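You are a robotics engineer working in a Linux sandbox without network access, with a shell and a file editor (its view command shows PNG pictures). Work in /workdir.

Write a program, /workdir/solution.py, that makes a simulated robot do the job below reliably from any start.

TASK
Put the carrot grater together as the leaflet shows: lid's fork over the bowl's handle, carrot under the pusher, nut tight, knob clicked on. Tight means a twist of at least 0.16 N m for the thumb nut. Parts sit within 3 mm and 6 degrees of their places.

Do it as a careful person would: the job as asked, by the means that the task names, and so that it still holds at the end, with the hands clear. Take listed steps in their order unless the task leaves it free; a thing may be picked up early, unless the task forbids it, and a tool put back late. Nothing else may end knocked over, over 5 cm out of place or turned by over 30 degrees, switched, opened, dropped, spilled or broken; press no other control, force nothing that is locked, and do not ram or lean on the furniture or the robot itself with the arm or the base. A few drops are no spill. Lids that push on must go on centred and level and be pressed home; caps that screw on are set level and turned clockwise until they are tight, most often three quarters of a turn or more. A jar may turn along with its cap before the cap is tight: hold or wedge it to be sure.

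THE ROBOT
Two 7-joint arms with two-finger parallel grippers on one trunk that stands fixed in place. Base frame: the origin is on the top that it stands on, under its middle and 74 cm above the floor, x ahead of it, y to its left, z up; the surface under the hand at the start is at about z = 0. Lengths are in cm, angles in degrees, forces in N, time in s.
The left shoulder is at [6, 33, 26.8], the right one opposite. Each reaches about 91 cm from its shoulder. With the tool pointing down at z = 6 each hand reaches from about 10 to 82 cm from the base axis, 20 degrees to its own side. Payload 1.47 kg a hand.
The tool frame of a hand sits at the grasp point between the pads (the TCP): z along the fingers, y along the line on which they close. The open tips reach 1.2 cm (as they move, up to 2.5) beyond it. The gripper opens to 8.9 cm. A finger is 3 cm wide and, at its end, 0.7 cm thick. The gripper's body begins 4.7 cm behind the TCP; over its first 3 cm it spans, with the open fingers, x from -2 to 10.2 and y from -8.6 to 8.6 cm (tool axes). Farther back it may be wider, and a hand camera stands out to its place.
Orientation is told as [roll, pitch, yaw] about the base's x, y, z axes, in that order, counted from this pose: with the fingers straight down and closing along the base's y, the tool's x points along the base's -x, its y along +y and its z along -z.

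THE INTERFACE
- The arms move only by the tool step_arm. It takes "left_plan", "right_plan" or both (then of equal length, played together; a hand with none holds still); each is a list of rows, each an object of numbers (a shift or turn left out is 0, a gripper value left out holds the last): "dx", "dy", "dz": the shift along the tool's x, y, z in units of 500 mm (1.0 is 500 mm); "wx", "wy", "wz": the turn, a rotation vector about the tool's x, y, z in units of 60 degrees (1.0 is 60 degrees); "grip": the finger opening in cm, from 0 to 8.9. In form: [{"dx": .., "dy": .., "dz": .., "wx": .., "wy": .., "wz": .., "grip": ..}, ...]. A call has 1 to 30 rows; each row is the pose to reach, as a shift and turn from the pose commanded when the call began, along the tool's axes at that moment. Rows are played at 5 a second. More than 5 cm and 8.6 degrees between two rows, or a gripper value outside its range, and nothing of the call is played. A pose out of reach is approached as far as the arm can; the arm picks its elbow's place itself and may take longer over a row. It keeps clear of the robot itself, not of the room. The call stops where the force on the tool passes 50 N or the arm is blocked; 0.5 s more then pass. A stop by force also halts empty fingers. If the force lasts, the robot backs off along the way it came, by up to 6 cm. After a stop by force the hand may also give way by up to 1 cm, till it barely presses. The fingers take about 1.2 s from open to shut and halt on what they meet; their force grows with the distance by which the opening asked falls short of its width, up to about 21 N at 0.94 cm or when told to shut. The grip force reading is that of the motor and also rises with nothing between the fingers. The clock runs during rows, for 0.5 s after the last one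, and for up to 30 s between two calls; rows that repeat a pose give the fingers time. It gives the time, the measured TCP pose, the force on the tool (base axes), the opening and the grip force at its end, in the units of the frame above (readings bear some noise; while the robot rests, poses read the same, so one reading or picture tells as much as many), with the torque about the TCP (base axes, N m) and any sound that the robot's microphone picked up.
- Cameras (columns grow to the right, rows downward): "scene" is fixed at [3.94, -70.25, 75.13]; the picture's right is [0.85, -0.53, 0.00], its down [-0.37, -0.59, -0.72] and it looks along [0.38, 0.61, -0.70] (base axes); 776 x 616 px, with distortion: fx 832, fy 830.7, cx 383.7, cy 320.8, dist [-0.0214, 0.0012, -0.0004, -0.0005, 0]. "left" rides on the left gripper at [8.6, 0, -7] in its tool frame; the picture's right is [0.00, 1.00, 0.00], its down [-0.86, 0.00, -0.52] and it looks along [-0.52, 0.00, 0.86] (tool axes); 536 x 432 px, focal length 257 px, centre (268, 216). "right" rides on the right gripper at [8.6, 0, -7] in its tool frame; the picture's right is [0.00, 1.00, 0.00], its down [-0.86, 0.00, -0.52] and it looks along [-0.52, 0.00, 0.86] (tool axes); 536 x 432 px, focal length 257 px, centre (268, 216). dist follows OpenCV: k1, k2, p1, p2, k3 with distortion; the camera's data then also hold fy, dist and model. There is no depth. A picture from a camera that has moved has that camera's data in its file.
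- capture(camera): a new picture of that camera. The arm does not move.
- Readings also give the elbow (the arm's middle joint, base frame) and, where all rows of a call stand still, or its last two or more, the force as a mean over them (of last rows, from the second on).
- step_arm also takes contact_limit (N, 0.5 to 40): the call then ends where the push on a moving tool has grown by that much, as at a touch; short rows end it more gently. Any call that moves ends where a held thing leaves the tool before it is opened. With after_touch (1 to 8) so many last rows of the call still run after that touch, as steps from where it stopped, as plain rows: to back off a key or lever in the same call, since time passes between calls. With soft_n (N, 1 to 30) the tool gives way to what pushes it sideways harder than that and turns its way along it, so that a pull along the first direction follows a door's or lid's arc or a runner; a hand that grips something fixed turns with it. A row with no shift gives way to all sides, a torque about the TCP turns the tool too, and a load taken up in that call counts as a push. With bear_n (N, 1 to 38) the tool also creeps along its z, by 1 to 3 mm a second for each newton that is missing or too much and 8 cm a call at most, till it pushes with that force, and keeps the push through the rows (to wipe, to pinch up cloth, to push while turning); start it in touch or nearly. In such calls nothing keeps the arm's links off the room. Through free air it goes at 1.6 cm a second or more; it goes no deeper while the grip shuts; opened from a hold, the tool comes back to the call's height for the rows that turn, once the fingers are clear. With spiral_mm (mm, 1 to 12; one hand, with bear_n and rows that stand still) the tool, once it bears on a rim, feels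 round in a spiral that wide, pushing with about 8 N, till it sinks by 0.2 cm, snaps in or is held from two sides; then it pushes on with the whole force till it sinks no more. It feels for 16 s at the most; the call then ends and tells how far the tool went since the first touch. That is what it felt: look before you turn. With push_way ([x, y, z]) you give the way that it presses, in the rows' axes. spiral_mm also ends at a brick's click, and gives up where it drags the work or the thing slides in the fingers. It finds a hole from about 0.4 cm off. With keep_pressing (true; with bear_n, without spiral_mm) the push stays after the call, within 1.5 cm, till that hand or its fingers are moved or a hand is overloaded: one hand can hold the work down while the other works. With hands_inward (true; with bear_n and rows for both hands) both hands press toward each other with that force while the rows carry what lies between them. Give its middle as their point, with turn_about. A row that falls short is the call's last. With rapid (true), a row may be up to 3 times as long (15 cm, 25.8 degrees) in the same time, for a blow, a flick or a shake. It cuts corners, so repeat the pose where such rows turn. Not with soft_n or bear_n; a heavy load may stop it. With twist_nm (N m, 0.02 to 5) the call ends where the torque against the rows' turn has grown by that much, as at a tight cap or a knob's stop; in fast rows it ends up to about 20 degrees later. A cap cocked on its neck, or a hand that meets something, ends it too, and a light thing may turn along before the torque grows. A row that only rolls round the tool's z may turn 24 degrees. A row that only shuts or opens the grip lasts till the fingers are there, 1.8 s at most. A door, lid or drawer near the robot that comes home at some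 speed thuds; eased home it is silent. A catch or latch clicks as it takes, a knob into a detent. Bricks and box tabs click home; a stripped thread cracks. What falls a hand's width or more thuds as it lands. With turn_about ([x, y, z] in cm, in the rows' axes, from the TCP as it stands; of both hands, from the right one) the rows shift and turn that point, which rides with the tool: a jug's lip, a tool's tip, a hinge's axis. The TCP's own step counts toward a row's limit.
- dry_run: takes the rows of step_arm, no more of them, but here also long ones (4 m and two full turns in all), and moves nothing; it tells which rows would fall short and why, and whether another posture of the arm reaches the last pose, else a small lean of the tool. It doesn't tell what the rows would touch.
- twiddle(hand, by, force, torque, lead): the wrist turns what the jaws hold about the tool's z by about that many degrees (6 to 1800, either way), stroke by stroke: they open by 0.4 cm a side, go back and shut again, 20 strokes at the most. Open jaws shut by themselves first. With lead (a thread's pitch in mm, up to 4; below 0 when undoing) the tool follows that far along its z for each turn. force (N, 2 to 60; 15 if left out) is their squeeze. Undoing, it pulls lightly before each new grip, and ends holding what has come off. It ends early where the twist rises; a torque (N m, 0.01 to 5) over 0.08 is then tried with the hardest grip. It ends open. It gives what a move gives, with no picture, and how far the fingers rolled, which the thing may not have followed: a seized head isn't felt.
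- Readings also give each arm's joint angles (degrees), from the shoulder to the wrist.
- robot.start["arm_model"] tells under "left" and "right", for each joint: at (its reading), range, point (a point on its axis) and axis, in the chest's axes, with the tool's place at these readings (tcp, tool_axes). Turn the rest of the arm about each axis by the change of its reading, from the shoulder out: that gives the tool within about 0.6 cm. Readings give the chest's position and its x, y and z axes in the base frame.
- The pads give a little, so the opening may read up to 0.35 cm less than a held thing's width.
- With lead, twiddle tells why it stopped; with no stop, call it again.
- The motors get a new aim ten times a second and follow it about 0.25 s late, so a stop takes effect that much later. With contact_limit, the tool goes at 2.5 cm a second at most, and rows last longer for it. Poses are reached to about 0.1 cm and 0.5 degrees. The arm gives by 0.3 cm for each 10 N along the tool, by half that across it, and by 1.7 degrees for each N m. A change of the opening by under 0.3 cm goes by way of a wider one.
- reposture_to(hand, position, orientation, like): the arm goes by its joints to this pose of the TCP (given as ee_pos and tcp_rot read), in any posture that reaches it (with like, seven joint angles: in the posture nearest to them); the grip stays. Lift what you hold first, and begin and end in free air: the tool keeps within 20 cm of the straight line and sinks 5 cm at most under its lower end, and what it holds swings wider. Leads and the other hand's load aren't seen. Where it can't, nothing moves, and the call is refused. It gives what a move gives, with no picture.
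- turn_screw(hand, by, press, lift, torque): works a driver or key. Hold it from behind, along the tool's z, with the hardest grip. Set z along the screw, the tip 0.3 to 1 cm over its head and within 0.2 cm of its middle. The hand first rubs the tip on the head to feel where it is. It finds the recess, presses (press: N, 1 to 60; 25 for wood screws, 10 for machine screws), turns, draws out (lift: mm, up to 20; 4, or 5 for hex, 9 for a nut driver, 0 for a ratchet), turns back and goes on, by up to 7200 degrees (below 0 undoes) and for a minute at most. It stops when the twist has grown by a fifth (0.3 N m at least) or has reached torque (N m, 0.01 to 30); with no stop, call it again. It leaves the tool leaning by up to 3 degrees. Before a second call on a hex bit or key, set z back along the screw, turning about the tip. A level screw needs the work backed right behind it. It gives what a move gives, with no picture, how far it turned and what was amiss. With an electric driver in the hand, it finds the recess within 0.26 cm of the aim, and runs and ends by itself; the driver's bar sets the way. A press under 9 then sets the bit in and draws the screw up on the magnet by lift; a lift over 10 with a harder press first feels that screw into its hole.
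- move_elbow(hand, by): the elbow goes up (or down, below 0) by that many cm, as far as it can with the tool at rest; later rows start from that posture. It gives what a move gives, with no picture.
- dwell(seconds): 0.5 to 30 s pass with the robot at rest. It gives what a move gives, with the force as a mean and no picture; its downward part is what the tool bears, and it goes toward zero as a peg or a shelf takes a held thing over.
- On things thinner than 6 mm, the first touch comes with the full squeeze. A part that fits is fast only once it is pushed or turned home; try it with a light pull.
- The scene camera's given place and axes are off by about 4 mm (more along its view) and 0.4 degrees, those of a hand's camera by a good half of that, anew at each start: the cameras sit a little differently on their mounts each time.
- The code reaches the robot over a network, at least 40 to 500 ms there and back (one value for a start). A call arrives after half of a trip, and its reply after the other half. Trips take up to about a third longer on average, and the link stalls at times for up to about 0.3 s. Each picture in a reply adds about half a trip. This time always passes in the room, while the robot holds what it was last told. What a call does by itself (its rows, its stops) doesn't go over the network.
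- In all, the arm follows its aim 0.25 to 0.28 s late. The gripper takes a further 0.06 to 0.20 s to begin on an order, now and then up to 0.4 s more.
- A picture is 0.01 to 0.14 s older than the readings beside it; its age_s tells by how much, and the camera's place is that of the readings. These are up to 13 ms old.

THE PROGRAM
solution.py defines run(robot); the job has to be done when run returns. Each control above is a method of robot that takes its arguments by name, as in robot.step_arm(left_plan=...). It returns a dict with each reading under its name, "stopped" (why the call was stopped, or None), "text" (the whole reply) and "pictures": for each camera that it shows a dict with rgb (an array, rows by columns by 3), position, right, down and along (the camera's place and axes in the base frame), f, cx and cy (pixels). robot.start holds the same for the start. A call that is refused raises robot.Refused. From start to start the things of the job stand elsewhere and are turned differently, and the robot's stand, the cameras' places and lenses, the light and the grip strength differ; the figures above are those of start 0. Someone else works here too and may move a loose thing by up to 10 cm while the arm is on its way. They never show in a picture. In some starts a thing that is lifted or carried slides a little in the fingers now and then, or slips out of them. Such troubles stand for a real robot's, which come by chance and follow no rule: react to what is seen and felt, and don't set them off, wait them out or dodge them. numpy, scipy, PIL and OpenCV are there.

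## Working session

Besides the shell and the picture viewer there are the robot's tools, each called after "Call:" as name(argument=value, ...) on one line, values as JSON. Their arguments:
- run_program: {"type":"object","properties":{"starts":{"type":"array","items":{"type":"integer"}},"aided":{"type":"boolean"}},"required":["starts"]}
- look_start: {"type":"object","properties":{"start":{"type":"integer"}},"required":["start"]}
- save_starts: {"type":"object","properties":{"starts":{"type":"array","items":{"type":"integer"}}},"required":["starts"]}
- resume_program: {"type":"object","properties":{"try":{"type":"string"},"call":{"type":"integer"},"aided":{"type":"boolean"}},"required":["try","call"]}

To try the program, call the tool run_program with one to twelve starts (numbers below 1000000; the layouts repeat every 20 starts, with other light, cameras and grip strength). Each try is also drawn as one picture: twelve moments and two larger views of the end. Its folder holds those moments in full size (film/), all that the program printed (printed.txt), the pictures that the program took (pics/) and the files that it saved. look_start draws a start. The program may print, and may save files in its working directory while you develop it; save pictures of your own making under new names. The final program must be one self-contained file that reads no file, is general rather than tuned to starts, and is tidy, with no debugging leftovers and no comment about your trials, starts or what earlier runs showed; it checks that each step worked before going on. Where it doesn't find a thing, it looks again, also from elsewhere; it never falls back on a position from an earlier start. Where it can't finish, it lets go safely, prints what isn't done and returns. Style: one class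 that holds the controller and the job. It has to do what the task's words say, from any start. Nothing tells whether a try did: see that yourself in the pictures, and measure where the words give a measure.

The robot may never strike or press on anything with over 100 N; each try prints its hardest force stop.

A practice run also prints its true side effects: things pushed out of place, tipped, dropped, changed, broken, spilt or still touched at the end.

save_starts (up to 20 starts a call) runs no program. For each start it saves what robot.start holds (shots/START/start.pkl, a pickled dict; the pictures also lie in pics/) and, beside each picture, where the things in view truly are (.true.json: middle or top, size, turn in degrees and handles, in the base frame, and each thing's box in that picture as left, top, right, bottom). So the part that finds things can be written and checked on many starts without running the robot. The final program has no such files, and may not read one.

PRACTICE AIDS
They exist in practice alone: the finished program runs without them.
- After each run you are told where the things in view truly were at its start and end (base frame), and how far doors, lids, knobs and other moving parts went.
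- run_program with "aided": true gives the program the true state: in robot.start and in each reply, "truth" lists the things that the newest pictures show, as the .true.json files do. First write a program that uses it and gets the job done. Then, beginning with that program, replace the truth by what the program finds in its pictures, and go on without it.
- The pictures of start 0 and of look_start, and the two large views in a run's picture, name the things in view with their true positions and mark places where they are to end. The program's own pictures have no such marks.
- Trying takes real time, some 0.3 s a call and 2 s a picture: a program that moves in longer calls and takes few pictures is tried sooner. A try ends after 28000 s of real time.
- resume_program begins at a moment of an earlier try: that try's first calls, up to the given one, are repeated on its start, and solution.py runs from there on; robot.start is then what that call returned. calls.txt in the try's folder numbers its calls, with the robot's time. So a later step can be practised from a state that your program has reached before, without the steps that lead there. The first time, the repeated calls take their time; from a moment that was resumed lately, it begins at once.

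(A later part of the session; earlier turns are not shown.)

```bash
cd /workdir; cat src/f_job.py
```

```text
# ---------------------------------------------------------------- the job

STEPS = ('spindle', 'disc', 'lid', 'carrot', 'pusher', 'crank', 'nut', 'knob')
LOOKOUTS = {  # the spot on the table, and the heading and tilt of the hand
    'right': (((42, -5), 20, -31), ((18, -10), 30, -10), ((45, -35), 0, -31), ((20, -42), -20, 0)),
    'left': (((48, 35), 0, -31), ((50, 8), -40, -31), ((22, 8), -30, -10), ((22, 35), 0, 0))}
PARKED = {hand: from_polar(hand, (32, 50 * np.sign(base[1]), 32, 0, 0, 0)) for hand, base in BASES.items()}
TIGHT = .2


class GraterJob:
    """Drives the robot and does the job. A step that fails raises RuntimeError."""

    def __init__(self, robot):
        self.robot, self.readings = robot, robot.start
        self.aim = {hand: self.tool(hand) for hand in BASES}
        self.mount = dict.fromkeys(BASES, CAMERA)
        self.tint = {}
        self.ground = [(TOP, pose((40, 0, 2), (0, 0, -90)))]
        self.room = list(FIXTURES)
        self.places = {}
        self.built = ['bowl']
        self.load = None
        self.parked = set()

    # ------------------------------------------------------------ moving

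    def tool(self, hand):
        turn = Rotation.from_euler('xyz', self.readings[hand + '_tcp_rot'], degrees=True)
        return pose(self.readings[hand + '_ee_pos'], turn.as_rotvec(degrees=True)) @ attitude(180)

    def opening(self, hand):
        return self.readings[hand + '_grip_width']

    def things(self, names):
        return [(PARTS[name].form, self.places[name]) for name in names if name in self.places]

    def scene(self, without=None):
        return self.ground + self.room + self.things(name for name in self.places if name != without)

    def carries(self, hand):
        return self.load is not None and self.load.hand == hand

    def play(self, hand, poses, **options):
        """Moves a hand through the poses. Tells whether it got to the last one."""
        poses = list(poses) + [poses[-1]]
        self.parked.discard(hand)
        for first in range(0, len(poses), 30):
            chunk, start = poses[first:first + 30], self.aim[hand]
            self.readings = self.robot.step_arm(**{hand + '_plan': rows(start, chunk)}, **options)
            tool = self.tool(hand)
            aim = nearest([start] + chunk, tool) if self.readings['stopped'] else chunk[-1]
            error = change(aim, tool)
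            short = length(error[:3]) > .8 or length(error[3:]) > 3
            self.aim[hand] = tool if short else nudged(aim, *(.15 * error).reshape(2, 3))
            self.check_load()
            if short or self.readings['stopped']:
                return False
        return True

    def move(self, hand, goal, step, **options):
        return self.play(hand, line(self.aim[hand], goal, step), **options)

    def lift(self, hand, height):
        self.move(hand, raised(self.aim[hand], height), .8 if self.carries(hand) else 2)

    def set_grip(self, hand, opening):
        if abs(opening - self.opening(hand)) > .3:
            self.readings = self.robot.step_arm(**{hand + '_plan': [{'grip': float(opening)}]})

    def check_load(self):
        if self.load and self.opening(self.load.hand) < 2 * self.load.kind.pinch.radius - .55:
            name, tool = self.load.name, self.tool(self.load.hand)
            self.places[name], self.load = pose(tool[:3, 3] * (1, 1, 0)), None
            raise RuntimeError(f'the {name} slipped out of the fingers')

    def travel(self, hand, goal, alone=True):
        """Takes a hand to a pose by a clear way. A load is carried low and slowly."""
        for other in set(BASES) - {hand} if alone else ():
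            self.park(other)
        balls, step, lowest = hand_balls(self.opening(hand)), 3, 21
        if self.carries(hand):
            points = apply(self.load.grip, self.load.kind.form.edges[::8, 0])
            balls, step, lowest = np.r_[balls, np.c_[points, np.full(len(points), .3)]], 1, 0
        legs = route(hand, self.aim[hand], goal, balls, self.scene(), step, lowest)
        if legs is None or not all(self.play(hand, leg) for leg in legs):
            raise RuntimeError(f'the {hand} hand found no way')

    def reaches(self, hand, stops):
        """Whether the arm can follow a way through some poses."""
        poses = [self.aim[hand]]
        for stop in stops:
            level = max(poses[-1][2, 3], stop[2, 3])
            poses += swing(hand, *(raised(tool, level - tool[2, 3]) for tool in (poses[-1], stop)), 15) + [stop]
        poses = poses[:0:-(len(poses) // 30 + 1)][::-1]
        return f'{hand} hand would fall short' not in self.robot.dry_run(**{hand + '_plan': rows(self.aim[hand], poses)})

    def visit(self, hand, tool):
        """Takes an empty hand to a pose to look from, if that is clear. Tells whether it got there."""
        if np.isinf(strain(hand, tool)) or clearance(hand, tool, hand_balls(WIDE), self.scene()) < 1:
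            return False
        try:
            self.travel(hand, tool)
        except RuntimeError:
            return False
        self.set_grip(hand, WIDE)
        return True

    def park(self, hand):
        if hand not in self.parked:
            self.travel(hand, PARKED[hand], alone=False)
            self.readings = self.robot.move_elbow(hand=hand, by=20)
            self.parked.add(hand)

    def unwind(self, hand):
        """Rolls the wrist away from the nearer end of its range."""
        roll = self.readings[hand + '_joint angles'][6] * self.robot.start['arm_model'][hand]['axis'][6][2]
        self.move(hand, nudged(self.aim[hand], turn=(0, 0, -roll / 3)), 3)

    # ------------------------------------------------------------ looking

    def snapshot(self, hand):
        picture, tool = self.robot.capture(camera=hand)['pictures'][hand], self.tool(hand)
        return Record(hand=hand, rgb=np.float32(picture['rgb']), tool=tool, opening=self.opening(hand),
                      focal=picture['f'], centre=np.array([picture['cx'], picture['cy']]) - .5)

    def view(self, shot, scene):
        """A snapshot made ready for fitting, with the things that could hide something in it."""
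        view = altered(shot, eye=shot.tool @ self.mount[shot.hand], scene=[], depth=np.inf, known=NOTHING)
        return staged(tinted(view, self.tint[shot.hand]), [(fingers(shot.opening), shot.tool)] + scene)

    def lookouts(self, hand, turn=0):
        return [viewpoint((*spot, 0), 37, heading + turn, tilt) for spot, heading, tilt in LOOKOUTS[hand]]

    def survey(self):
        """Finds the bowl, the room about it and the loose parts, and calibrates both cameras."""
        self.unwind('left')
        self.park('left')
        self.unwind('right')
        shots = []
        for hand in LOOKOUTS:
            own = [self.snapshot(hand) for tool in self.lookouts(hand) if self.visit(hand, tool)]
            self.tint[hand] = table_tint(own)
            if 'bowl' not in self.places:
                self.locate('bowl', [self.view(shot, self.scene()) for shot in own]) or self.search('bowl')
            self.calibrate(hand, own)
            shots += own
        self.furnish(shots)
        views = [self.view(shot, self.scene()) for shot in shots]
        for name in ('lid', 'disc', 'spindle', 'crank', 'pusher', 'carrot', 'knob', 'nut'):
            if self.locate(name, views):
                views = [staged(view, self.things([name])) for view in views]
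        for name in STEPS:
            if name not in self.places:
                self.search(name)

    def calibrate(self, hand, shots):
        """Finds how a camera sits on its hand, from views of the bowl from all round."""
        bowl = self.places['bowl']
        rim = apply(bowl, 4.8 * UP)
        tools = [viewpoint(rim, 18, bearing(rim - BASES[hand]) + roll, tilt)
                 for roll, tilt in ((-100, -10), (-30, -31), (30, 10), (100, -10))]
        shots = shots + [self.snapshot(hand) for tool in tools if self.visit(hand, raised(tool, 20 - tool[2, 3]))]
        result = fit(PARTS['bowl'].form, upright(raised(bowl, 1 - bowl[2, 3])), [self.view(shot, []) for shot in shots],
                     (1, 1, .02, .001, .001, 5), 14, play=.3)
        if result.support < .5:
            raise RuntimeError(f'the {hand} camera could not be calibrated')
        self.mount[hand], self.places['bowl'] = self.mount[hand] @ result.remount, result.pose
        self.ground = [(TOP, result.pose), (BOARD, result.pose)]

    def furnish(self, shots):
        """Adds what stands behind the board to the room."""
        board = self.ground[-1][1]
        views = best_views(LEAFLET, board @ LEAFLET_PLACE, [self.view(shot, []) for shot in shots], 3)
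        leaflet = best(fit(LEAFLET, board @ pose((aside, 0, 0)) @ LEAFLET_PLACE, views, (1, 2, .3, .1, .5, 2), 14)
                       for aside in range(-8, 9, 2))
        self.room += [(PEG, board), (WALL, board), (LEAFLET_BULK, leaflet.pose)]

    def locate(self, name, views):
        result = find(PARTS[name], views)
        if result is None or result.score < .7:
            return False
        self.places[name] = result.pose
        return True

    def search(self, name):
        """Looks for a part, first where it last was and then from all over the table."""
        stations = [(hand, tool) for turn in (0, 40, -40) for hand in self.tint for tool in self.lookouts(hand, turn)]
        if name in self.places:
            spot = self.places.pop(name)[:3, 3] * (1, 1, 0)
            hand = min(BASES, key=lambda hand: length(spot - BASES[hand]) + 15 * (hand in self.parked))
            stations = [(hand, viewpoint(spot, 34, bearing(spot - BASES[hand]) + roll, tilt))
                        for roll, tilt in ((0, -15), (70, -15), (-70, -15))] + stations
        for hand, tool in stations:
            if self.visit(hand, tool) and self.locate(name, [self.view(self.snapshot(hand), self.scene())]):
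                return
        raise RuntimeError(f'the {name} was not found')

    def spot(self, name, hand):
        """Looks at a loose part from where the hand is. Tells whether it still is about where it was."""
        result = settle(PARTS[name], self.places[name], [self.view(self.snapshot(hand), self.scene(name))])
        if result.score < .7:
            return False
        self.places[name] = result.pose
        return True

    def refit(self, name, shots, hiding=()):
        """Fits a built-in part again. Tells how well the pictures bear it out."""
        kind, place = PARTS[name], self.places[name]
        views = [self.view(shot, self.things(set(self.built) - {name}) + list(hiding)) for shot in shots]
        guesses = twins(kind, place, views) if name == 'spindle' and len(shots) > 1 else [place]
        result = best(fit(kind.form, guess, views, PLAY.get(name, (.1, .1, .1, 1, 1, 3))) for guess in guesses)
        if result.support > .4 and result.expected > 20:
            self.places[name] = result.pose
        return result

    def watch_load(self, mate=None):
        """Looks how the load sits in the fingers, and where the part is that it has to meet."""
        load, shot = self.load, self.snapshot(self.load.hand)
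        views = [self.view(shot, self.things(self.built))]
        firm = fit(load.kind.form, load.grip, views, (.02, .02, .02, .3, .3, .3), held=True)
        loose = fit(load.kind.form, load.grip, views, (.4, .2, .4, 3, 6, 5), 14, held=True)
        load.grip = (loose if loose.support > 1.08 * firm.support else firm).pose
        if mate:
            self.refit(mate, [shot], [(load.kind.form, shot.tool @ load.grip)])

    # ------------------------------------------------------------ putting a part in

    def seat(self, name, mate='bowl', height=0):
        """A part's place, or one `height` over it, as set by another part."""
        return self.places[mate] @ inverse(PARTS[mate].seat) @ PARTS[name].seat @ pose(height * UP)

    def goals(self, name):
        """The poses in which a part can go onto its seat."""
        kind = PARTS[name]
        turns = np.arange(0, 360, 15)
        if kind.key:
            turns = yaw(self.places[kind.key[0]]) + np.arange(0, 360, kind.key[1])
        if kind.period == 360:
            turns = [min(turns, key=lambda turn: abs(wrapped(turn - yaw(self.places['bowl']))))]
        return [pose(self.seat(name, kind.catches[-1][1])[:3, 3], (0, 0, turn)) for turn in turns]

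    def drop(self, name, grip):
        """How far over its seat a part has to be let go, since the fingers can't enter the chute."""
        height, mate = PARTS[name].catches[0]
        return max(height + .3 - tip_height(PARTS[name], grip), 0) if mate == 'lid' else 0

    def stops(self, name, grip, goal):
        """Poses of the hand on a part's way down to its seat."""
        heights = np.linspace(PARTS[name].catches[0][0] + 2, self.drop(name, grip), 6)
        ends = [pose(goal[:3, 3], (0, 0, yaw(self.places['bowl'])))] if name == 'crank' else []
        return [place @ inverse(grip) for place in [raised(goal, height) for height in heights] + ends]

    def plan(self, name):
        """The easiest grasp that takes a part to its seat."""
        kind, scene = PARTS[name], self.scene(name)
        balls = hand_balls(2 * kind.pinch.radius + 1)
        others = scene[len(self.ground):]
        options = grasps(kind, self.places[name], self.goals(name), self.ground, others,
                         lambda hand, grip, goal: clearance(hand, self.stops(name, grip, goal), balls, scene) > .1)
        for _, plan in zip(range(25), options):
            for other in set(BASES) - {plan.hand}:
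                self.park(other)
            stops = self.stops(name, plan.grip, plan.goal)
            if self.reaches(plan.hand, [plan.tool, stops[0], stops[-1]]):
                return plan
        raise RuntimeError(f'no grasp takes the {name} to its place')

    def approach(self, name):
        """Brings the open fingers round a part. Returns the grasp, or None if the part is not there."""
        plan = self.plan(name)
        for _ in range(4):
            hand = plan.hand
            self.set_grip(hand, plan.opening)
            self.travel(hand, plan.hover)
            if not self.spot(name, hand):
                return None
            plan = self.plan(name)
            way = change(self.aim[plan.hand], plan.hover)
            if plan.hand == hand and length(way[:3]) < 2.5 and length(way[3:]) < 25:
                break
        else:
            return None
        self.set_grip(hand, plan.opening)
        self.move(hand, plan.hover, 1.5)
        expected = apply(self.places[name], (PARTS[name].pinch.x, 0, PARTS[name].pinch.low))
        if self.move(hand, plan.tool, .45, contact_limit=5) and self.spot(name, hand):
            if length(apply(self.places[name], (PARTS[name].pinch.x, 0, PARTS[name].pinch.low)) - expected) < .45:
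                return plan
        self.move(hand, plan.hover, 1.5)
        return None

    def pick(self, name):
        for _ in range(5):
            plan = self.approach(name)
            if plan:
                break
            self.search(name)
        else:
            raise RuntimeError(f'the fingers did not get round the {name}')
        kind, hand = PARTS[name], plan.hand
        self.set_grip(hand, 0)
        if abs(self.opening(hand) - 2 * kind.pinch.radius) > .4:
            self.set_grip(hand, plan.opening)
            self.move(hand, plan.hover, 1.5)
            raise RuntimeError(f'the fingers did not close on the {name}')
        origin = self.places.pop(name)
        grip = inverse(self.tool(hand)) @ origin
        grip[1, 3] -= apply(grip, (kind.pinch.x, 0, tip_height(kind, grip) + .5))[1]
        self.load = Record(name=name, kind=kind, hand=hand, grip=grip, origin=origin, plan=plan)
        self.move(hand, plan.hover, .6)
        self.watch_load()

    def held_at(self, height, turn, misses=0):
        """The tool pose that holds the load at a height over its seat. After misses it feels about."""
        name, catches = self.load.name, self.load.kind.catches
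        mate = next((mate for catch, mate in catches if catch < height + .45), catches[-1][1])
        shift = .055 * np.sqrt(max(misses - 2, 0)) * spin(137.5 * misses)[:3, 0]
        if self.load.kind.key and height < catches[-1][0] + .8:
            turn += (0, 0, 1, -1, 0, 2, -2, 1, -1, 3, -3)[misses % 11] * (1.2 if name == 'lid' else 3.5)
        return pose(self.seat(name, mate, height)[:3, 3] + shift, (0, 0, turn)) @ inverse(self.load.grip)

    def load_height(self):
        load = self.load
        return (self.tool(load.hand) @ load.grip)[2, 3] - self.seat(load.name)[2, 3]

    def turn_for_load(self):
        return min((yaw(goal) for goal in self.goals(self.load.name)),
                   key=lambda turn: abs(wrapped(turn - yaw(self.load.plan.goal))))

    def insert(self):
        """Lowers the load onto its seat. Where it catches, it is lifted, looked at and tried again."""
        name, hand, catches = self.load.name, self.load.hand, self.load.kind.catches
        catch, mate = catches[0]
        height, misses = catch + 1.5, 0
        self.travel(hand, self.held_at(height, self.turn_for_load()))
        while misses < 25:
            self.watch_load(mate)
            turn, end = self.turn_for_load(), self.drop(name, self.load.grip)
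            self.move(hand, self.held_at(height, turn, misses), .5, contact_limit=6)
            heights = descent(height, end if end > .1 else -.25, [catch for catch, _ in catches])
            self.play(hand, [self.held_at(level, turn, misses) for level in heights], contact_limit=2.5)
            height = self.load_height()
            if height < end + .3 or name == 'knob' and height < catch - .4:
                return
            touched = min(catches, key=lambda other: abs(other[0] - height))
            misses, (catch, mate) = misses + 1 if touched[0] == catch else 1, touched
            height += .45
            self.lift(hand, .45)
        raise RuntimeError(f'the {name} did not go in')

    def press_home(self):
        """Pushes the knob down till it clicks."""
        hand = self.load.hand
        for limit in (3, 5, 7):
            if 'snap' in self.readings['text']:
                return
            self.move(hand, raised(self.aim[hand], -.3 - max(self.load_height(), 0)), .06, contact_limit=limit)
        if 'snap' not in self.readings['text']:
            raise RuntimeError('the knob did not click on')

    def let_go(self):
        load, self.load = self.load, None
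        self.places[load.name] = self.tool(load.hand) @ load.grip
        self.set_grip(load.hand, self.opening(load.hand) + 1)
        self.lift(load.hand, max(22 - self.aim[load.hand][2, 3], 5))

    def put_back(self):
        """Takes the load out of the grater and sets it down where it came from."""
        load = self.load
        if length((self.tool(load.hand) @ load.grip - self.seat(load.name))[:2, 3]) < 1.5:
            self.lift(load.hand, max(load.kind.catches[0][0] + 1.5 - self.load_height(), .1))
        tool = load.origin @ inverse(load.grip)
        if clearance(load.hand, tool, hand_balls(load.plan.opening), self.scene()) < 0:
            tool = load.plan.tool
        self.travel(load.hand, raised(tool, 4))
        self.move(load.hand, raised(tool, -.2), .2, contact_limit=3)
        self.let_go()

    def inspect(self, hand, name):
        """Looks at the grater from several sides. Tells whether a part sits in its place."""
        top = apply(self.places['bowl'], 22 * UP)
        headings = yaw(self.places['bowl']) + np.array([30, 105, 180])
        if abs(wrapped(yaw(self.aim[hand] @ attitude(0)) - headings[1]) - 75) < 75:
            headings = headings[::-1]
        shots = [self.snapshot(hand) for heading in headings if self.visit(hand, pose(top) @ attitude(heading))]
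        results = {other: self.refit(other, shots) for other in self.built
                   if other in ('bowl', 'spindle', 'lid', 'crank', name)}
        error = change(self.seat(name), self.places[name])
        return results[name].support > .3 and length(error[:3]) < .6 and lean(self.places[name]) < 7

    def install(self, name):
        """Puts a part in its place, and tries again if that goes wrong."""
        for attempt in range(6):
            try:
                if attempt:
                    self.recover(name)
                self.pick(name)
                hand = self.load.hand
                self.insert()
                if name == 'knob':
                    self.press_home()
                if name == 'crank':
                    self.move(hand, self.stops(name, self.load.grip, self.tool(hand) @ self.load.grip)[-1], .3)
                self.let_go()
                self.places[name][2, 3] = self.seat(name)[2, 3]
                self.built.append(name)
                if self.inspect(hand, name):
                    return
                self.built.remove(name)
                raise RuntimeError(f'the {name} does not sit in its place')
            except RuntimeError as trouble:
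                print(f'{trouble}; trying again')
        raise RuntimeError(f'the {name} could not be put in')

    def recover(self, name):
        if self.load:
            self.put_back()
        self.search(name)

    # ------------------------------------------------------------ the nut and the crank

    def straddle(self):
        """Sets the right hand's fingers on both sides of the crank's end, from the side."""
        crank = upright(self.places['crank'])
        self.set_grip('right', 2.4)
        for tilt in (60, 52, 68):
            tool = crank @ pose((5.3, 0, .5)) @ attitude(0, tilt) @ pose((0, 0, -2.2))
            outside = nudged(tool, 4 * crank[:3, 0])
            self.park('left')
            if self.reaches('right', [outside, tool]):
                self.travel('right', outside)
                if self.move('right', tool, .4, contact_limit=4):
                    return outside
                self.move('right', outside, 1)
        raise RuntimeError('the crank could not be held')

    def tighten(self):
        """Screws the nut down with the left hand while the right one keeps the crank from turning."""
        outside = self.straddle()
        axis, height = self.seat('nut', 'spindle')[:3, 3], fingertip(2.5) + .25
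        heading = bearing(axis - BASES['left']) + 110
        self.set_grip('left', 4)
        self.travel('left', pose(axis + (height + 4) * UP) @ attitude(heading), alone=False)
        twist = 0
        for stroke in range(40):
            start = pose(axis + (height - min(.03 * stroke, .45)) * UP) @ attitude(heading)
            self.move('left', start, .5)
            rest = self.readings['left_torque'][2]
            self.set_grip('left', 0)
            if abs(self.opening('left') - 2.5) > .4:
                break
            self.play('left', [nudged(start, -.04 * share * UP, -120 * share * UP) for share in np.arange(1, 13) / 12],
                      twist_nm=TIGHT + .03)
            self.readings = self.robot.dwell(seconds=.5)
            twist = self.readings['left_torque'][2] - rest
            if twist >= TIGHT:
                break
            self.set_grip('left', 3.6)
        self.set_grip('left', 4)
        self.lift('left', 5)
        self.park('left')
        self.move('right', outside, 1)
        if twist < TIGHT - .03:
            raise RuntimeError('the nut did not get tight')
        self.places['nut'] = raised(self.places['nut'], -.55)
        self.inspect('right', 'crank')

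    def run(self):
        try:
            self.survey()
            for name in STEPS:
                self.install(name)
                if name == 'nut':
                    self.tighten()
            for hand in BASES:
                self.park(hand)
            print('The grater is put together.')
        except (RuntimeError, self.robot.Refused) as trouble:
            print(f'Not done: {trouble}')


def run(robot):
    GraterJob(robot).run()
```

```bash
cd /workdir; cat dev/build.py dev/t_log.py dev/lib.py dev/held.py dev/slide.py dev/g1.py dev/v4.py dev/kin.py; ls runs | tail -5; ls runs/*030* | head; ls start0/pics
```

```text
import sys, glob
s = ''.join(open(f).read() + '\n' for f in sorted(glob.glob('/workdir/src/[a-z]_*.py'))).rstrip('\n') + '\n'
for t in sys.argv[1:]: s += '\n\n' + open(f'/workdir/dev/{t}.py').read()
open('/workdir/solution.py', 'w').write(s)
import pickle, time, functools, traceback
np.set_printoptions(precision=2, suppress=True, linewidth=200)
LOG = open('log.txt', 'w', buffering=1)
NAMES = {'bowl': 'grater bowl', 'spindle': 'drive spindle', 'disc': 'grating disc', 'lid': 'grater lid', 'carrot': 'carrot piece', 'pusher': 'food pusher', 'crank': 'crank arm', 'nut': 'thumb nut', 'knob': 'crank knob'}
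_job = None; _depth = 0; _n = 0; _t0 = time.time(); STATS = {}
def P(T): return f'{T[:3, 3]} y{yaw(T):.1f} l{lean(T):.1f}'
def TT(T): return f'{T[:3, 3]} h{yaw(T @ attitude(0)):.0f} t{np.degrees(np.arcsin(-T[2, 0])):.0f}'
def log(*a): print(f"{_job.readings['time']:6.1f}" + ' ' * _depth, *a, file=LOG)
_print = print
def print(*a, **k):
    _print(*a, **k)
    if not k and _job: log('PRINT', *a)
def show(x):
    if isinstance(x, np.ndarray) and x.shape == (4, 4): return TT(x) if x[2, 2] < -.3 else P(x)
    if isinstance(x, (list, tuple)): return f'<{len(x)}>'
    if isinstance(x, Record):
        if hasattr(x, 'support'): return f'fit({P(x.pose)} s{x.support:.2f} e{x.expected:.0f}' + (f' sc{x.score:.2f})' if hasattr(x, 'score') else ')')
        if hasattr(x, 'hover'): return f'plan({x.hand} {TT(x.tool)} -> {TT(x.goal @ inverse(x.grip))} tip {x.opening:.1f})'
        return 'rec'
    return f'{x:.2f}' if isinstance(x, float) else str(x)
def wrap(name, enter=False, extra=None, quiet=None):
    f = getattr(GraterJob, name, None) or globals()[name]
    @functools.wraps(f)
    def g(*a, **k):
        global _depth
        args = ' '.join(show(x) for x in a if not isinstance(x, GraterJob))
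        if enter: log('>', name, args)
        _depth += 1
        try: r = f(*a, **k)
        finally: _depth -= 1
        if not (quiet and quiet(r, *a, **k)) and (not enter or r is not None or extra): log(name, '' if enter else args, '=', show(r), extra(r, *a, **k) if extra else '')
        return r
    if hasattr(GraterJob, name): setattr(GraterJob, name, g)
    else: globals()[name] = g
for n in 'survey install pick insert search tighten inspect put_back press_home straddle let_go point_crank finish relocate'.split():
    if hasattr(GraterJob, n): wrap(n, True)
for n in 'plan refit settle find locate'.split(): wrap(n)
wrap('reaches', quiet=lambda r, *a: r)
wrap('travel', extra=lambda r, j, h, *a, **k: f"J {np.round(j.readings[h + '_joint angles']).astype(int)} elbow z {j.readings[h + '_elbow'][2]}", quiet=lambda r, j, h, *a, **k: abs(j.readings[h + '_joint angles'][2]) < 40)
wrap('calibrate', extra=lambda r, j, h, s: f"{change(CAMERA, j.mount[h])} {P(j.places['bowl'])}")
wrap('set_grip', extra=lambda r, j, h, o: f"{j.opening(h)} F {j.readings[h + '_gripper_force']}", quiet=lambda r, j, h, o: o > 0)
def pe(r, j, h, poses, **k):
    R = j.readings; t = [l for l in R['text'].split('\n') if l.startswith('heard')]
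    if j.load and 'contact_limit' in k and not r: STATS[j.load.name] = STATS.get(j.load.name, 0) + 1
    return f"{k} at {TT(j.tool(h))} err {change(j.aim[h], j.tool(h))[:3]} F {R[h + '_wrist_force']} T {R[h + '_torque']} g {j.opening(h)} {(R['stopped'] or '')[:60]} {t or ''}" + (f' H {j.load_height():.2f}' if j.load else '')
wrap('play', extra=pe, quiet=lambda r, j, h, poses, **k: r and 'twist_nm' not in k and k.get('contact_limit', 9) > 3 and 'heard' not in j.readings['text'])
_watch = GraterJob.watch_load
def watch(j, *a):
    g = j.load.grip; F = []; old = globals()['fit']
    globals()['fit'] = lambda *a, **k: F.append(old(*a, **k)) or F[-1]
    try: _watch(j, *a)
    finally: globals()['fit'] = old
    log('held', *[f'{change(g, f.pose)} s{f.support:.2f}' for f in F[:2]], f'e{F[0].expected:.0f}')
GraterJob.watch_load = watch
_snap = GraterJob.snapshot
def snap(j, hand):
    global _n
    out = {}; cap = j.robot.capture
    class R:
        def __getattr__(s, k): return getattr(robot0, k)
        def capture(s, **k): out.update(cap(**k)); return out
    robot0 = j.robot; j.robot = R()
    try: shot = _snap(j, hand)
    finally: j.robot = robot0
    _n += 1
    d = dict(vars(shot), rgb=np.uint8(shot.rgb), mount=dict(j.mount), tint=dict(j.tint), places=dict(j.places), built=list(j.built), truth=out.get('truth'),
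             ground=[p for _, p in j.ground], room=[p for _, p in j.room], load=j.load and (j.load.name, j.load.grip))
    pickle.dump(d, open(f's{_n:03d}.pkl', 'wb'))
    names = [j.load.name] if j.load else []
    log(f'#{_n}', hand, TT(shot.tool), *[f"TRUE {t['centre']} y{t['yaw']} t{t['tilt']}" for t in out.get('truth') or [] if t['name'] in [NAMES[n] for n in names]])
    return shot
GraterJob.snapshot = snap
def run(robot):
    global _job
    _job = GraterJob(robot)
    try: _job.run()
    except Exception: log(traceback.format_exc()); print(traceback.format_exc()[-600:])
    print('touches', STATS, 'real', round(time.time() - _t0))
from scipy.spatial import cKDTree
import pickle, sys, glob, json, time
for f in sorted(glob.glob('/workdir/src/[a-e]_*.py')): exec(compile(open(f).read(), f, 'exec'))
np.set_printoptions(precision=3, suppress=True, linewidth=200)
sys.path.insert(0, '/workdir/dev')
from mont import mont
if 'agreement' not in dir():
    def agreement(a, b, sides): return 1
NOM = CAMERA
def rtool(r, h):
    tool = pose(r[h + '_ee_pos']); tool[:3, :3] = Rotation.from_euler('xyz', r[h + '_tcp_rot'], degrees=True).as_matrix() @ np.diag([-1., 1, -1]); return tool
def load(f):
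    p = pickle.load(open('/workdir/runs/' + f + '.pkl', 'rb')); r = p['read']
    h = min(('left', 'right'), key=lambda h: abs(np.linalg.norm(p['position'] - r[h + '_ee_pos']) - 11.1))
    tool = rtool(r, h)
    return Record(name=f, hand=h, rgb=p['rgb'].astype('f4'), eye=tool @ CAMERA, focal=p['f'], centre=np.array([p['cx'] - .5, p['cy'] - .5]), tool=tool,
                  scene=[(fingers(r[h + '_grip_width']), tool)], truth={t['name']: t for t in p['truth'] or []}, read=r)
def draw(view, form, place, scale=4, pad=12, size=None):
    e = outline(view, form, place)
    if not len(e.points): return np.zeros((10, 10, 3), 'u1')
    lo = np.maximum(e.pixels.min(0) - pad, 0).astype(int); hi = (e.pixels.max(0) + pad).astype(int)
    if size: scale = size / (hi - lo).max()
    im = cv2.resize(view.rgb[lo[1]:hi[1], lo[0]:hi[0], ::-1].clip(0, 255).astype('u1'), None, fx=scale, fy=scale, interpolation=cv2.INTER_CUBIC)
    for p in e.pixels: cv2.circle(im, tuple(np.round(((p - lo + .5) * scale - .5) * 16).astype(int)), 16, (255, 0, 255), -1, cv2.LINE_AA, 4)
    return im
RUNS = {s: ('027' if s < 3 else '028' if s < 15 else '029') + f'_start{s}' for s in range(20)}
SURVEY = 'sr0 sr1 sr2 sr3 sl0 sl1 sl2 sl3'.split(); CAL = 'cr0 cr1 cr2 cr3 cl0 cl1 cl2 cl3'.split()
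NAMES = {'bowl': 'grater bowl', 'spindle': 'drive spindle', 'disc': 'grating disc', 'lid': 'grater lid', 'carrot': 'carrot piece', 'pusher': 'food pusher', 'crank': 'crank arm', 'nut': 'thumb nut', 'knob': 'crank knob', 'board': 'grater board', 'leaflet': 'leaflet'}
def truths(views):
    T = {}
    for v in views:
        for n, t in v.truth.items():
            if t['centre'][2] < 50: T[n] = t
    return {k: T[n] for k, n in NAMES.items() if n in T}
CENTRE = dict(bowl=(1.39, 0, 3.3), spindle=(0, 0, 7.7), disc=(0, 0, .75), lid=(.7, 0, 2.7), carrot=(0, 0, 1.9), pusher=(0, 0, 2.2), crank=(2.74, 0, 1.3), nut=(0, 0, .7), knob=(0, 0, 1.5))
def true_pose(name, t): return pose(t['centre'], (0, 0, t['yaw'])) @ pose(-np.array(CENTRE[name]))
def prepared(s, names=SURVEY + CAL):
    V = [load(f'{RUNS[s]}/{n}') for n in names]
    tint = {h: table_tint([v for v in V if v.hand == h and v.name.split('/')[1][0] == 's']) for h in BASES}
    V = [tinted(v, tint[v.hand]) for v in V]
    return V
def classes(v):
    pal = np.array([(0, 0, 0), (255, 255, 255), (0, 0, 0), (255, 0, 255), (0, 100, 255), (0, 255, 0), (0, 0, 0), (0, 0, 0), (0, 110, 130), (90, 90, 60)], 'f4')
    return (np.einsum('chw,ck->hwk', np.float32(v.suits), pal).clip(0, 255) * (.4 + .6 * getattr(v, 'open', np.ones(1))[..., None])).astype('u1')
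def stage0(v, scene): return staged(altered(v, scene=[], depth=np.inf, known=NOTHING), v.scene + scene)

def calibrated(s):
    import os
    f = f'/tmp/cal{s}.pkl'; V = prepared(s)
    if not os.path.exists(f):
        b = upright(find(PARTS['bowl'], [stage0(v, FIXTURES + [(TOP, pose((40, 0, 2), (0, 0, -90)))]) for v in V[:4]]).pose); M = {}
        for h in ('right', 'left'):
            r = fit(PARTS['bowl'].form, b, [v for v in V if v.hand == h], (1, 1, .3, .01, .01, 5), 14, play=.3); M[h] = r.remount; b = upright(r.pose)
        pickle.dump((b, M), open(f, 'wb'))
    b, M = pickle.load(open(f, 'rb'))
    return [altered(v, eye=v.eye @ M[v.hand]) for v in V], b, M
def room(s):
    V, b, M = calibrated(s)
    V = [stage0(v, []) for v in V]; W = best_views(LEAFLET, b @ LEAFLET_PLACE, V[:8], 3)
    lf = max((fit(LEAFLET, b @ pose((dx, 0, 0)) @ LEAFLET_PLACE, W, (1, 2, .3, .1, .5, 2), 14) for dx in range(-6, 7, 2)), key=lambda r: r.support)
    scene = FIXTURES + [(TOP, b), (BOARD, b), (PEG, b), (WALL, b), (LEAFLET_BULK, lf.pose), (PARTS['bowl'].form, b)]
    return [staged(v, scene) for v in V], b, M, scene
def err(name, p, t):
    c = apply(p, CENTRE[name]) - t['centre']; k = PARTS[name]
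    yaw = wrapped(bearing(p[:2, 0]) - t['yaw'], k.period) if k.period and t['tilt'] < 20 else 0
    return length(c), yaw, lean(p) - t['tilt']

def snap(run, n, without=None):
    d = pickle.load(open(f'/workdir/runs/{run}/s{n:03d}.pkl', 'rb')); s = Record(**d); s.rgb = np.float32(s.rgb)
    s.truth = {k: t for t in d['truth'] or [] for k, m in NAMES.items() if t['name'] == m}
    scene = [(fingers(s.opening), s.tool)] + list(zip((TOP, BOARD), s.ground)) + [(PARTS[k].form, p) for k, p in s.places.items() if k != without]
    s.eye = s.tool @ s.mount[s.hand]; s.tints = s.tint; s.scene = []; s.depth = np.inf; s.known = NOTHING
    if s.hand not in s.tints: return None
    return staged(tinted(s, s.tints[s.hand]), scene)
import sys; sys.path.insert(0,'/workdir/dev')
from lib import *
np.set_printoptions(precision=2)
for run in sys.argv[1:]:
    last=None;n=0
    for f in sorted(glob.glob(f'/workdir/runs/{run}/s*.pkl')):
        d=pickle.load(open(f,'rb'))
        if not d['load']: last=None; continue
        name,grip=d['load']; n=n+1 if name==last else 0; last=name
        t=[t for t in d['truth'] or [] if t['name']==NAMES[name]]
        if t and n<3: print(run[4:],f[-7:-4],name,'true in tool',apply(inverse(d['tool']),t[0]['centre']),'believed',apply(grip,CENTRE[name]),'tilt',t[0]['tilt'],round(lean(d['tool']@grip),1))
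import sys,re; sys.path.insert(0,'/workdir/dev')
from lib import *
np.set_printoptions(precision=2)
rng=np.random.default_rng(0)
def held(form,grip,views):
    firm = fit(form, grip, views, (.02, .02, .02, .3, .3, .3), held=True)
    loose = fit(form, grip, views, (.4, .2, .4, 3, 6, 5), 14, held=True)
    return (loose if loose.support > 1.08 * firm.support else firm).pose
if len(sys.argv)>1: exec(open(sys.argv[1]).read())
for run,ns in (('030_start5',(20,27,37,44,51,59,82)),('030_start15',(20,33,42,56))):
    for n in ns:
        v=snap(run,n); name,grip=v.load; k=PARTS[name]; o=[]; t0=time.time()
        grip=fit(k.form, grip, [v], (.02, .02, .02, .3, .3, .3), held=True).pose
        for sh,tu in (((0,0,0),0),((.2,0,0),0),((-.2,0,0),0),((.5,0,0),0),((-.5,0,0),0),((0,0,.5),0),((0,0,-.5),0),((-.35,0,.35),0),((.35,0,-.35),0),((.6,0,.6),0),((0,0,0),6),((0,0,0),-6),((0,0,0),12)):
            g=pose((0,0,2))@pose(sh,(0,tu,0))@pose((0,0,-2))@grip
            e=change(grip,held(k.form,g,[v])); o.append(f'{length(e[:2]):.2f}/{length(e[3:5]):.0f}')
        print(f'{name:8s}',*o,f'{(time.time()-t0)/13:.2f}s')
import sys; sys.path.insert(0,'/workdir/dev')
from lib import *
exec(open('/workdir/src/f_job.py').read())
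from multiprocessing import Pool
def TT(T): return f'h{yaw(T @ attitude(0)):.0f} t{np.degrees(np.arcsin(-T[2, 0])):.0f}'
def one(s):
    b,M=pickle.load(open(f'/tmp/cal{s}.pkl','rb')); j=GraterJob.__new__(GraterJob)
    from layouts import L
    lf=L[s].get('leaflet'); dx=-(lf['centre'][1]-b[1,3]) if lf else 0
    j.ground=[(TOP,b),(BOARD,b)]; j.room=FIXTURES+[(PEG,b),(WALL,b),(LEAFLET_BULK,b@pose((dx,0,0))@LEAFLET_PLACE)]
    j.places=dict(pickle.load(open(f'/tmp/parts{s}.pkl','rb')),bowl=b); j.park=lambda h:0; j.reaches=lambda h,p:True; o=f'{s:2d}'
    for n in STEPS:
        t0=time.time()
        try:
            p=j.plan(n); o+=f' |{n[:2]} {p.hand[0]} {TT(p.tool)}>{TT(p.goal@inverse(p.grip))}'+('!' if p.opening<2*PARTS[n].pinch.radius+2 else '')
        except RuntimeError: o+=f' |{n} NONE'
        if time.time()-t0>3: o+=f' ({time.time()-t0:.0f}s)'
        j.places[n]=j.seat(n)
    return o
with Pool(2) as p:
    for o in p.imap(one,[int(a) for a in sys.argv[1:]] or range(20)): print(o)
import sys; sys.path.insert(0,'/workdir/dev')
from lib import *
from multiprocessing import Pool
def one(s):
    V,b,M,scene=room(s); T=truths(V); S=V[:8]; o=f'{s:2d}'; t0=time.time(); P={}
    for n in 'lid disc spindle crank pusher carrot knob nut'.split():
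        r=find(PARTS[n],S)
        if r is None: o+=f' | {n} NONE'; continue
        S=[staged(v,[(PARTS[n].form,r.pose)]) for v in S]; e=err(n,r.pose,T[n]); P[n]=r.pose
        bad=e[0]>.35 or abs(e[1])>6 and PARTS[n].period==360 or abs(e[2])>3
        o+=f' | {n[:2]} {r.support:.2f} {r.score:.1f}'+(f' !{e[0]:.1f},{e[1]:.0f},{e[2]:.0f}' if bad else '')
    pickle.dump(P,open(f'/tmp/parts{s}.pkl','wb'))
    return o+f' {time.time()-t0:.0f}s'
if __name__=='__main__':
    with Pool(2) as p:
        for o in p.imap(one,[int(a) for a in sys.argv[1:]] or range(20)): print(o)
class Kin:
    def __init__(s, m, chest=(0, 0, 26.8)):
        s.at = np.array(m['at']); s.lo, s.hi = np.array(m['range']).T
        s.pt = np.array(m['point']) + chest; s.ax = np.array(m['axis']); s.ax /= np.linalg.norm(s.ax, axis=1)[:, None]
        s.tcp = np.array(m['tcp']) + chest; s.R = np.array(m['tool_axes']).T
    def fk(s, q):
        R, t = np.eye(3), np.zeros(3); P, A = [], []
        Rs = Rot.from_rotvec(s.ax * np.radians(np.array(q) - s.at)[:, None]).as_matrix()
        for i in range(7):
            P.append(R @ s.pt[i] + t); A.append(R @ s.ax[i])
            t = t + R @ (s.pt[i] - Rs[i] @ s.pt[i]); R = R @ Rs[i]
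        return R @ s.tcp + t, R @ s.R, np.array(P), np.array(A)
    def ik(s, p, R, q, n=80):
        q = np.array(q, float)
        for i in range(n):
            c, C, P, A = s.fk(q)
            e = np.r_[(p - c) / 30, Rot.from_matrix(R @ C.T).as_rotvec()]
            J = np.vstack([np.cross(A, c - P).T / 30, A.T, [0, 0, .05, 0, 0, 0, 0]])
            d = np.linalg.solve(J.T @ J + 1e-3 * np.eye(7), J.T @ np.r_[e, -.05 * np.radians(q[2])])
            q += np.degrees(d / max(1, np.abs(d).max() / .4))
        q[6] = (q[6] + 180) % 360 - 180
        return q, np.linalg.norm(e)
def tool(heading, tilt):
    """camera side toward heading (deg); tilt>0: the tool leans toward the camera side (camera low)"""
    return rv([0, 0, heading + 180]) @ rv([0, -tilt, 0]) @ R0
030_start1
030_start15
030_start4
030_start5
031_start5
runs/030_start1:
calls.txt
film
film.png
log.txt
pics
printed.txt
s001.pkl
s002.pkl
s003.pkl
000_left.json
000_left.png
000_right.json
000_right.png
000_scene.json
000_scene.png
```

View /workdir/start0/pics/000_scene.png

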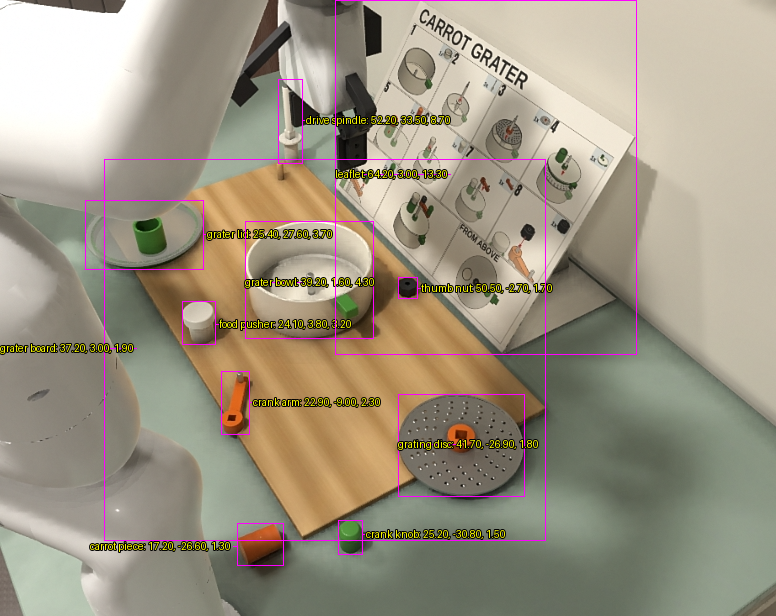

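```bash
cd /workdir; ls -t /tmp/*.py | head -5; for f in $(ls -t /tmp/*.py | head -2); do echo "== $f"; cat $f; done; grep -h -E "refit|> ins" runs/030_start5/log.txt | cut -c1-120 | awk 'NR<=95' | sed -E 's/ +/ /g'
```

```text
/tmp/a6.py
/tmp/a5.py
/tmp/a4.py
/tmp/a3.py
/tmp/a2.py
== /tmp/a6.py
import sys,re; sys.path.insert(0,'/workdir/dev')
from lib import *
Rot=Rotation
exec(open('/workdir/dev/kin.py').read())
d=pickle.load(open(glob.glob('/workdir/shots/*/start.pkl')[0],'rb')); K=Kin(d['arm_model']['right'])
np.set_printoptions(precision=0)
def bend(hand,tools):
    offset, axis = tools[..., :3, 3] - BASES[hand], tools[..., :3, 2]
    wrist=offset-27*axis-27*UP
    near=length(wrist[...,:2]); far=length(wrist)
    slope=np.interp(far,(15,30,45,60,70),SL)-np.degrees(np.arctan2(wrist[...,2],near))
    f=np.r_[wrist[:2]/near*np.cos(np.radians(slope)),-np.sin(np.radians(slope))]
    return np.degrees(np.arccos(f@axis)),near,far,slope
SL=(75,66,57,42,28)
for r,z,roll,t in [(20,4,0,0),(30,4,0,0),(45,4,0,0),(60,4,0,0),(70,4,0,0),(45,20,0,0),(30,25,0,0),(45,9,0,-30),(45,9,40,-30),(45,9,90,-30),(45,9,130,-30),(35,9,60,-30),(24,4,90,-30),(24,4,0,30),(45,14,-80,-90),(45,14,-45,-90),(45,14,0,-90),(55,14,-45,-90),(45,14,-130,-90),(40,16,-115,60),(40,16,60,-90)]:
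    q=np.array([0,0,0,120,0,70,0.])
    for s in np.linspace(0,1,8):
        T=from_polar('right',(45+(r-45)*s,30,20+(z-20)*s,roll*s,0,t*s)); q,e=K.ik(T[:3,3],T[:3,:3],q,30)
    c,C,P,A=K.fk(q)
    print(r,z,roll,t,q,round(e,2),'f slope %.0f'%np.degrees(np.arcsin(-abs(A[4][2]))),'model',np.array(bend('right',T)))
== /tmp/a5.py
import sys,re,itertools; sys.path.insert(0,'/workdir/dev')
from lib import *
np.set_printoptions(precision=2)
V=[snap(r,n,'pusher') for r,ns in (('030_start5',(48,49,50,51,52)),('030_start15',(53,54,55,56,57))) for n in ns]
for c,r,low,b in itertools.product((0,.03,.06),(1.85,1.87),(3.18,3.25),(.12,)):
    cap=lathe(WHITE,[(0,low),(1.9,low),(r,4.4-c),(0,4.4-c)])
    form=shape(rod(WHITE,1.5,b,low),cap); E=[];S=[]
    for v in V:
        t=v.truth['pusher']; g=pose(np.array(t['centre'])-(0,0,2.2))
        f=fit(form,g,[v],(.3,.3,.3,.3,.3,5)); E.append(upright(v.tool@attitude(0))[:3,:3].T@(f.pose[:3,3]-g[:3,3])); S.append(f.support)
    print(c,r,low,b,np.mean(E,0),np.std(E,0),round(np.mean(S),3))
 114.0 > install spindle
 167.0 > insert 
 179.6 refit bowl <1> <1> = fit([ 39.17 -16.99 0.96] y-90.2 l0.0 s0.81 e321) 
 190.4 > inspect left spindle
 203.3 refit bowl <3> = fit([ 39.17 -17. 0.96] y-90.2 l0.0 s0.80 e1154) 
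 203.3 refit spindle <3> = fit([ 39.2 -16.99 1.76] y120.7 l0.1 s0.72 e704) 
 203.3 > install disc
 236.4 > insert 
 249.2 refit spindle <1> <1> = fit([ 39.2 -16.99 1.76] y120.7 l0.1 s0.00 e0) 
 265.1 refit bowl <1> <1> = fit([ 39.19 -17.03 0.96] y-90.2 l0.0 s0.70 e216) 
 270.2 refit bowl <1> <1> = fit([ 39.16 -17.01 0.95] y-90.2 l0.0 s0.70 e216) 
 275.4 refit bowl <1> <1> = fit([ 39.21 -16.99 0.94] y-90.2 l0.0 s0.85 e216) 
 285.0 > inspect right disc
 298.3 refit bowl <3> = fit([ 39.19 -17.02 0.93] y-90.1 l0.0 s0.77 e1147) 
 298.3 refit spindle <3> = fit([ 39.19 -16.98 1.76] y-153.3 l0.0 s0.68 e369) 
 298.3 refit disc <3> = fit([ 39.2 -16.99 5.72] y114.5 l0.4 s0.73 e836) 
 298.3 > install lid
 323.1 > insert 
 335.3 refit spindle <1> <1> = fit([ 39.19 -16.98 1.76] y-153.3 l0.0 s0.00 e0) 
 355.4 > inspect right lid
 367.3 refit bowl <3> = fit([ 39.2 -16.97 0.93] y-90.0 l0.0 s0.76 e68) 
 367.3 refit spindle <3> = fit([ 39.19 -16.98 1.76] y-149.6 l0.0 s0.68 e349) 
 367.3 refit lid <3> = fit([ 39.21 -17.04 6.31] y-90.3 l0.2 s0.71 e1524) 
 367.3 > install carrot
 388.4 > insert 
 406.9 refit lid <1> <1> = fit([ 39.22 -17.08 6.3 ] y-90.5 l0.2 s0.61 e486) 
 417.0 > inspect right carrot
 429.5 refit bowl <3> = fit([ 39.2 -16.98 0.93] y-90.0 l0.0 s0.77 e68) 
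 429.5 refit spindle <3> = fit([ 39.19 -16.98 1.76] y-152.6 l0.1 s0.65 e356) 
 429.5 refit lid <3> = fit([ 39.21 -17.05 6.3 ] y-90.3 l0.2 s0.74 e1476) 
 429.5 refit carrot <3> = fit([ 39.31 -12.52 6.02] y74.8 l0.3 s0.45 e110) 
 429.5 > install pusher
 451.3 > insert 
 458.4 refit lid <1> <1> = fit([ 39.21 -17.07 6.36] y-90.5 l0.2 s0.74 e338) 
 464.8 refit lid <1> <1> = fit([ 39.22 -17.06 6.36] y-90.4 l0.3 s0.70 e326) 
 474.2 > inspect right pusher
 486.8 refit bowl <3> = fit([ 39.18 -16.99 0.93] y-90.1 l0.0 s0.74 e68) 
 486.8 refit spindle <3> = fit([ 39.19 -16.98 1.76] y-152.7 l0.1 s0.66 e355) 
 486.8 refit lid <3> = fit([ 39.22 -17.01 6.31] y-90.5 l0.3 s0.72 e1142) 
 486.8 refit pusher <3> = fit([ 39.32 -12.31 9.74] y6.8 l1.1 s0.72 e357) 
 486.8 > install crank
 513.0 > insert 
 526.6 refit spindle <1> <1> = fit([ 39.19 -16.98 1.76] y-152.4 l0.6 s0.76 e149) 
 541.4 > inspect right crank
 554.4 refit bowl <3> = fit([ 39.19 -16.99 0.93] y-90.0 l0.0 s0.73 e56) 
 554.4 refit spindle <3> = fit([ 39.19 -16.98 1.76] y-106.4 l0.0 s0.56 e113) 
 554.4 refit lid <3> = fit([ 39.2 -16.97 6.3 ] y-90.6 l0.4 s0.69 e1064) 
 554.4 refit crank <3> = fit([ 39.21 -16.98 14.56] y-86.0 l2.9 s0.62 e781) 
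 554.4 > install nut
 680.0 > insert 
 689.2 refit spindle <1> <1> = fit([ 39.19 -16.98 1.76] y-106.4 l0.5 s0.51 e39) 
 697.7 > inspect right nut
 710.6 refit bowl <3> = fit([ 39.17 -16.99 0.93] y-90.0 l0.0 s0.69 e58) 
 710.6 refit spindle <3> = fit([ 39.19 -16.98 1.76] y-83.5 l0.2 s0.61 e50) 
 710.6 refit lid <3> = fit([ 39.2 -16.97 6.27] y-90.7 l0.5 s0.72 e1018) 
 710.6 refit crank <3> = fit([ 39.23 -16.93 14.54] y-88.4 l3.7 s0.70 e565) 
 710.6 refit nut <3> = fit([ 39.2 -16.94 16.6 ] y12.0 l0.3 s0.64 e523) 
```

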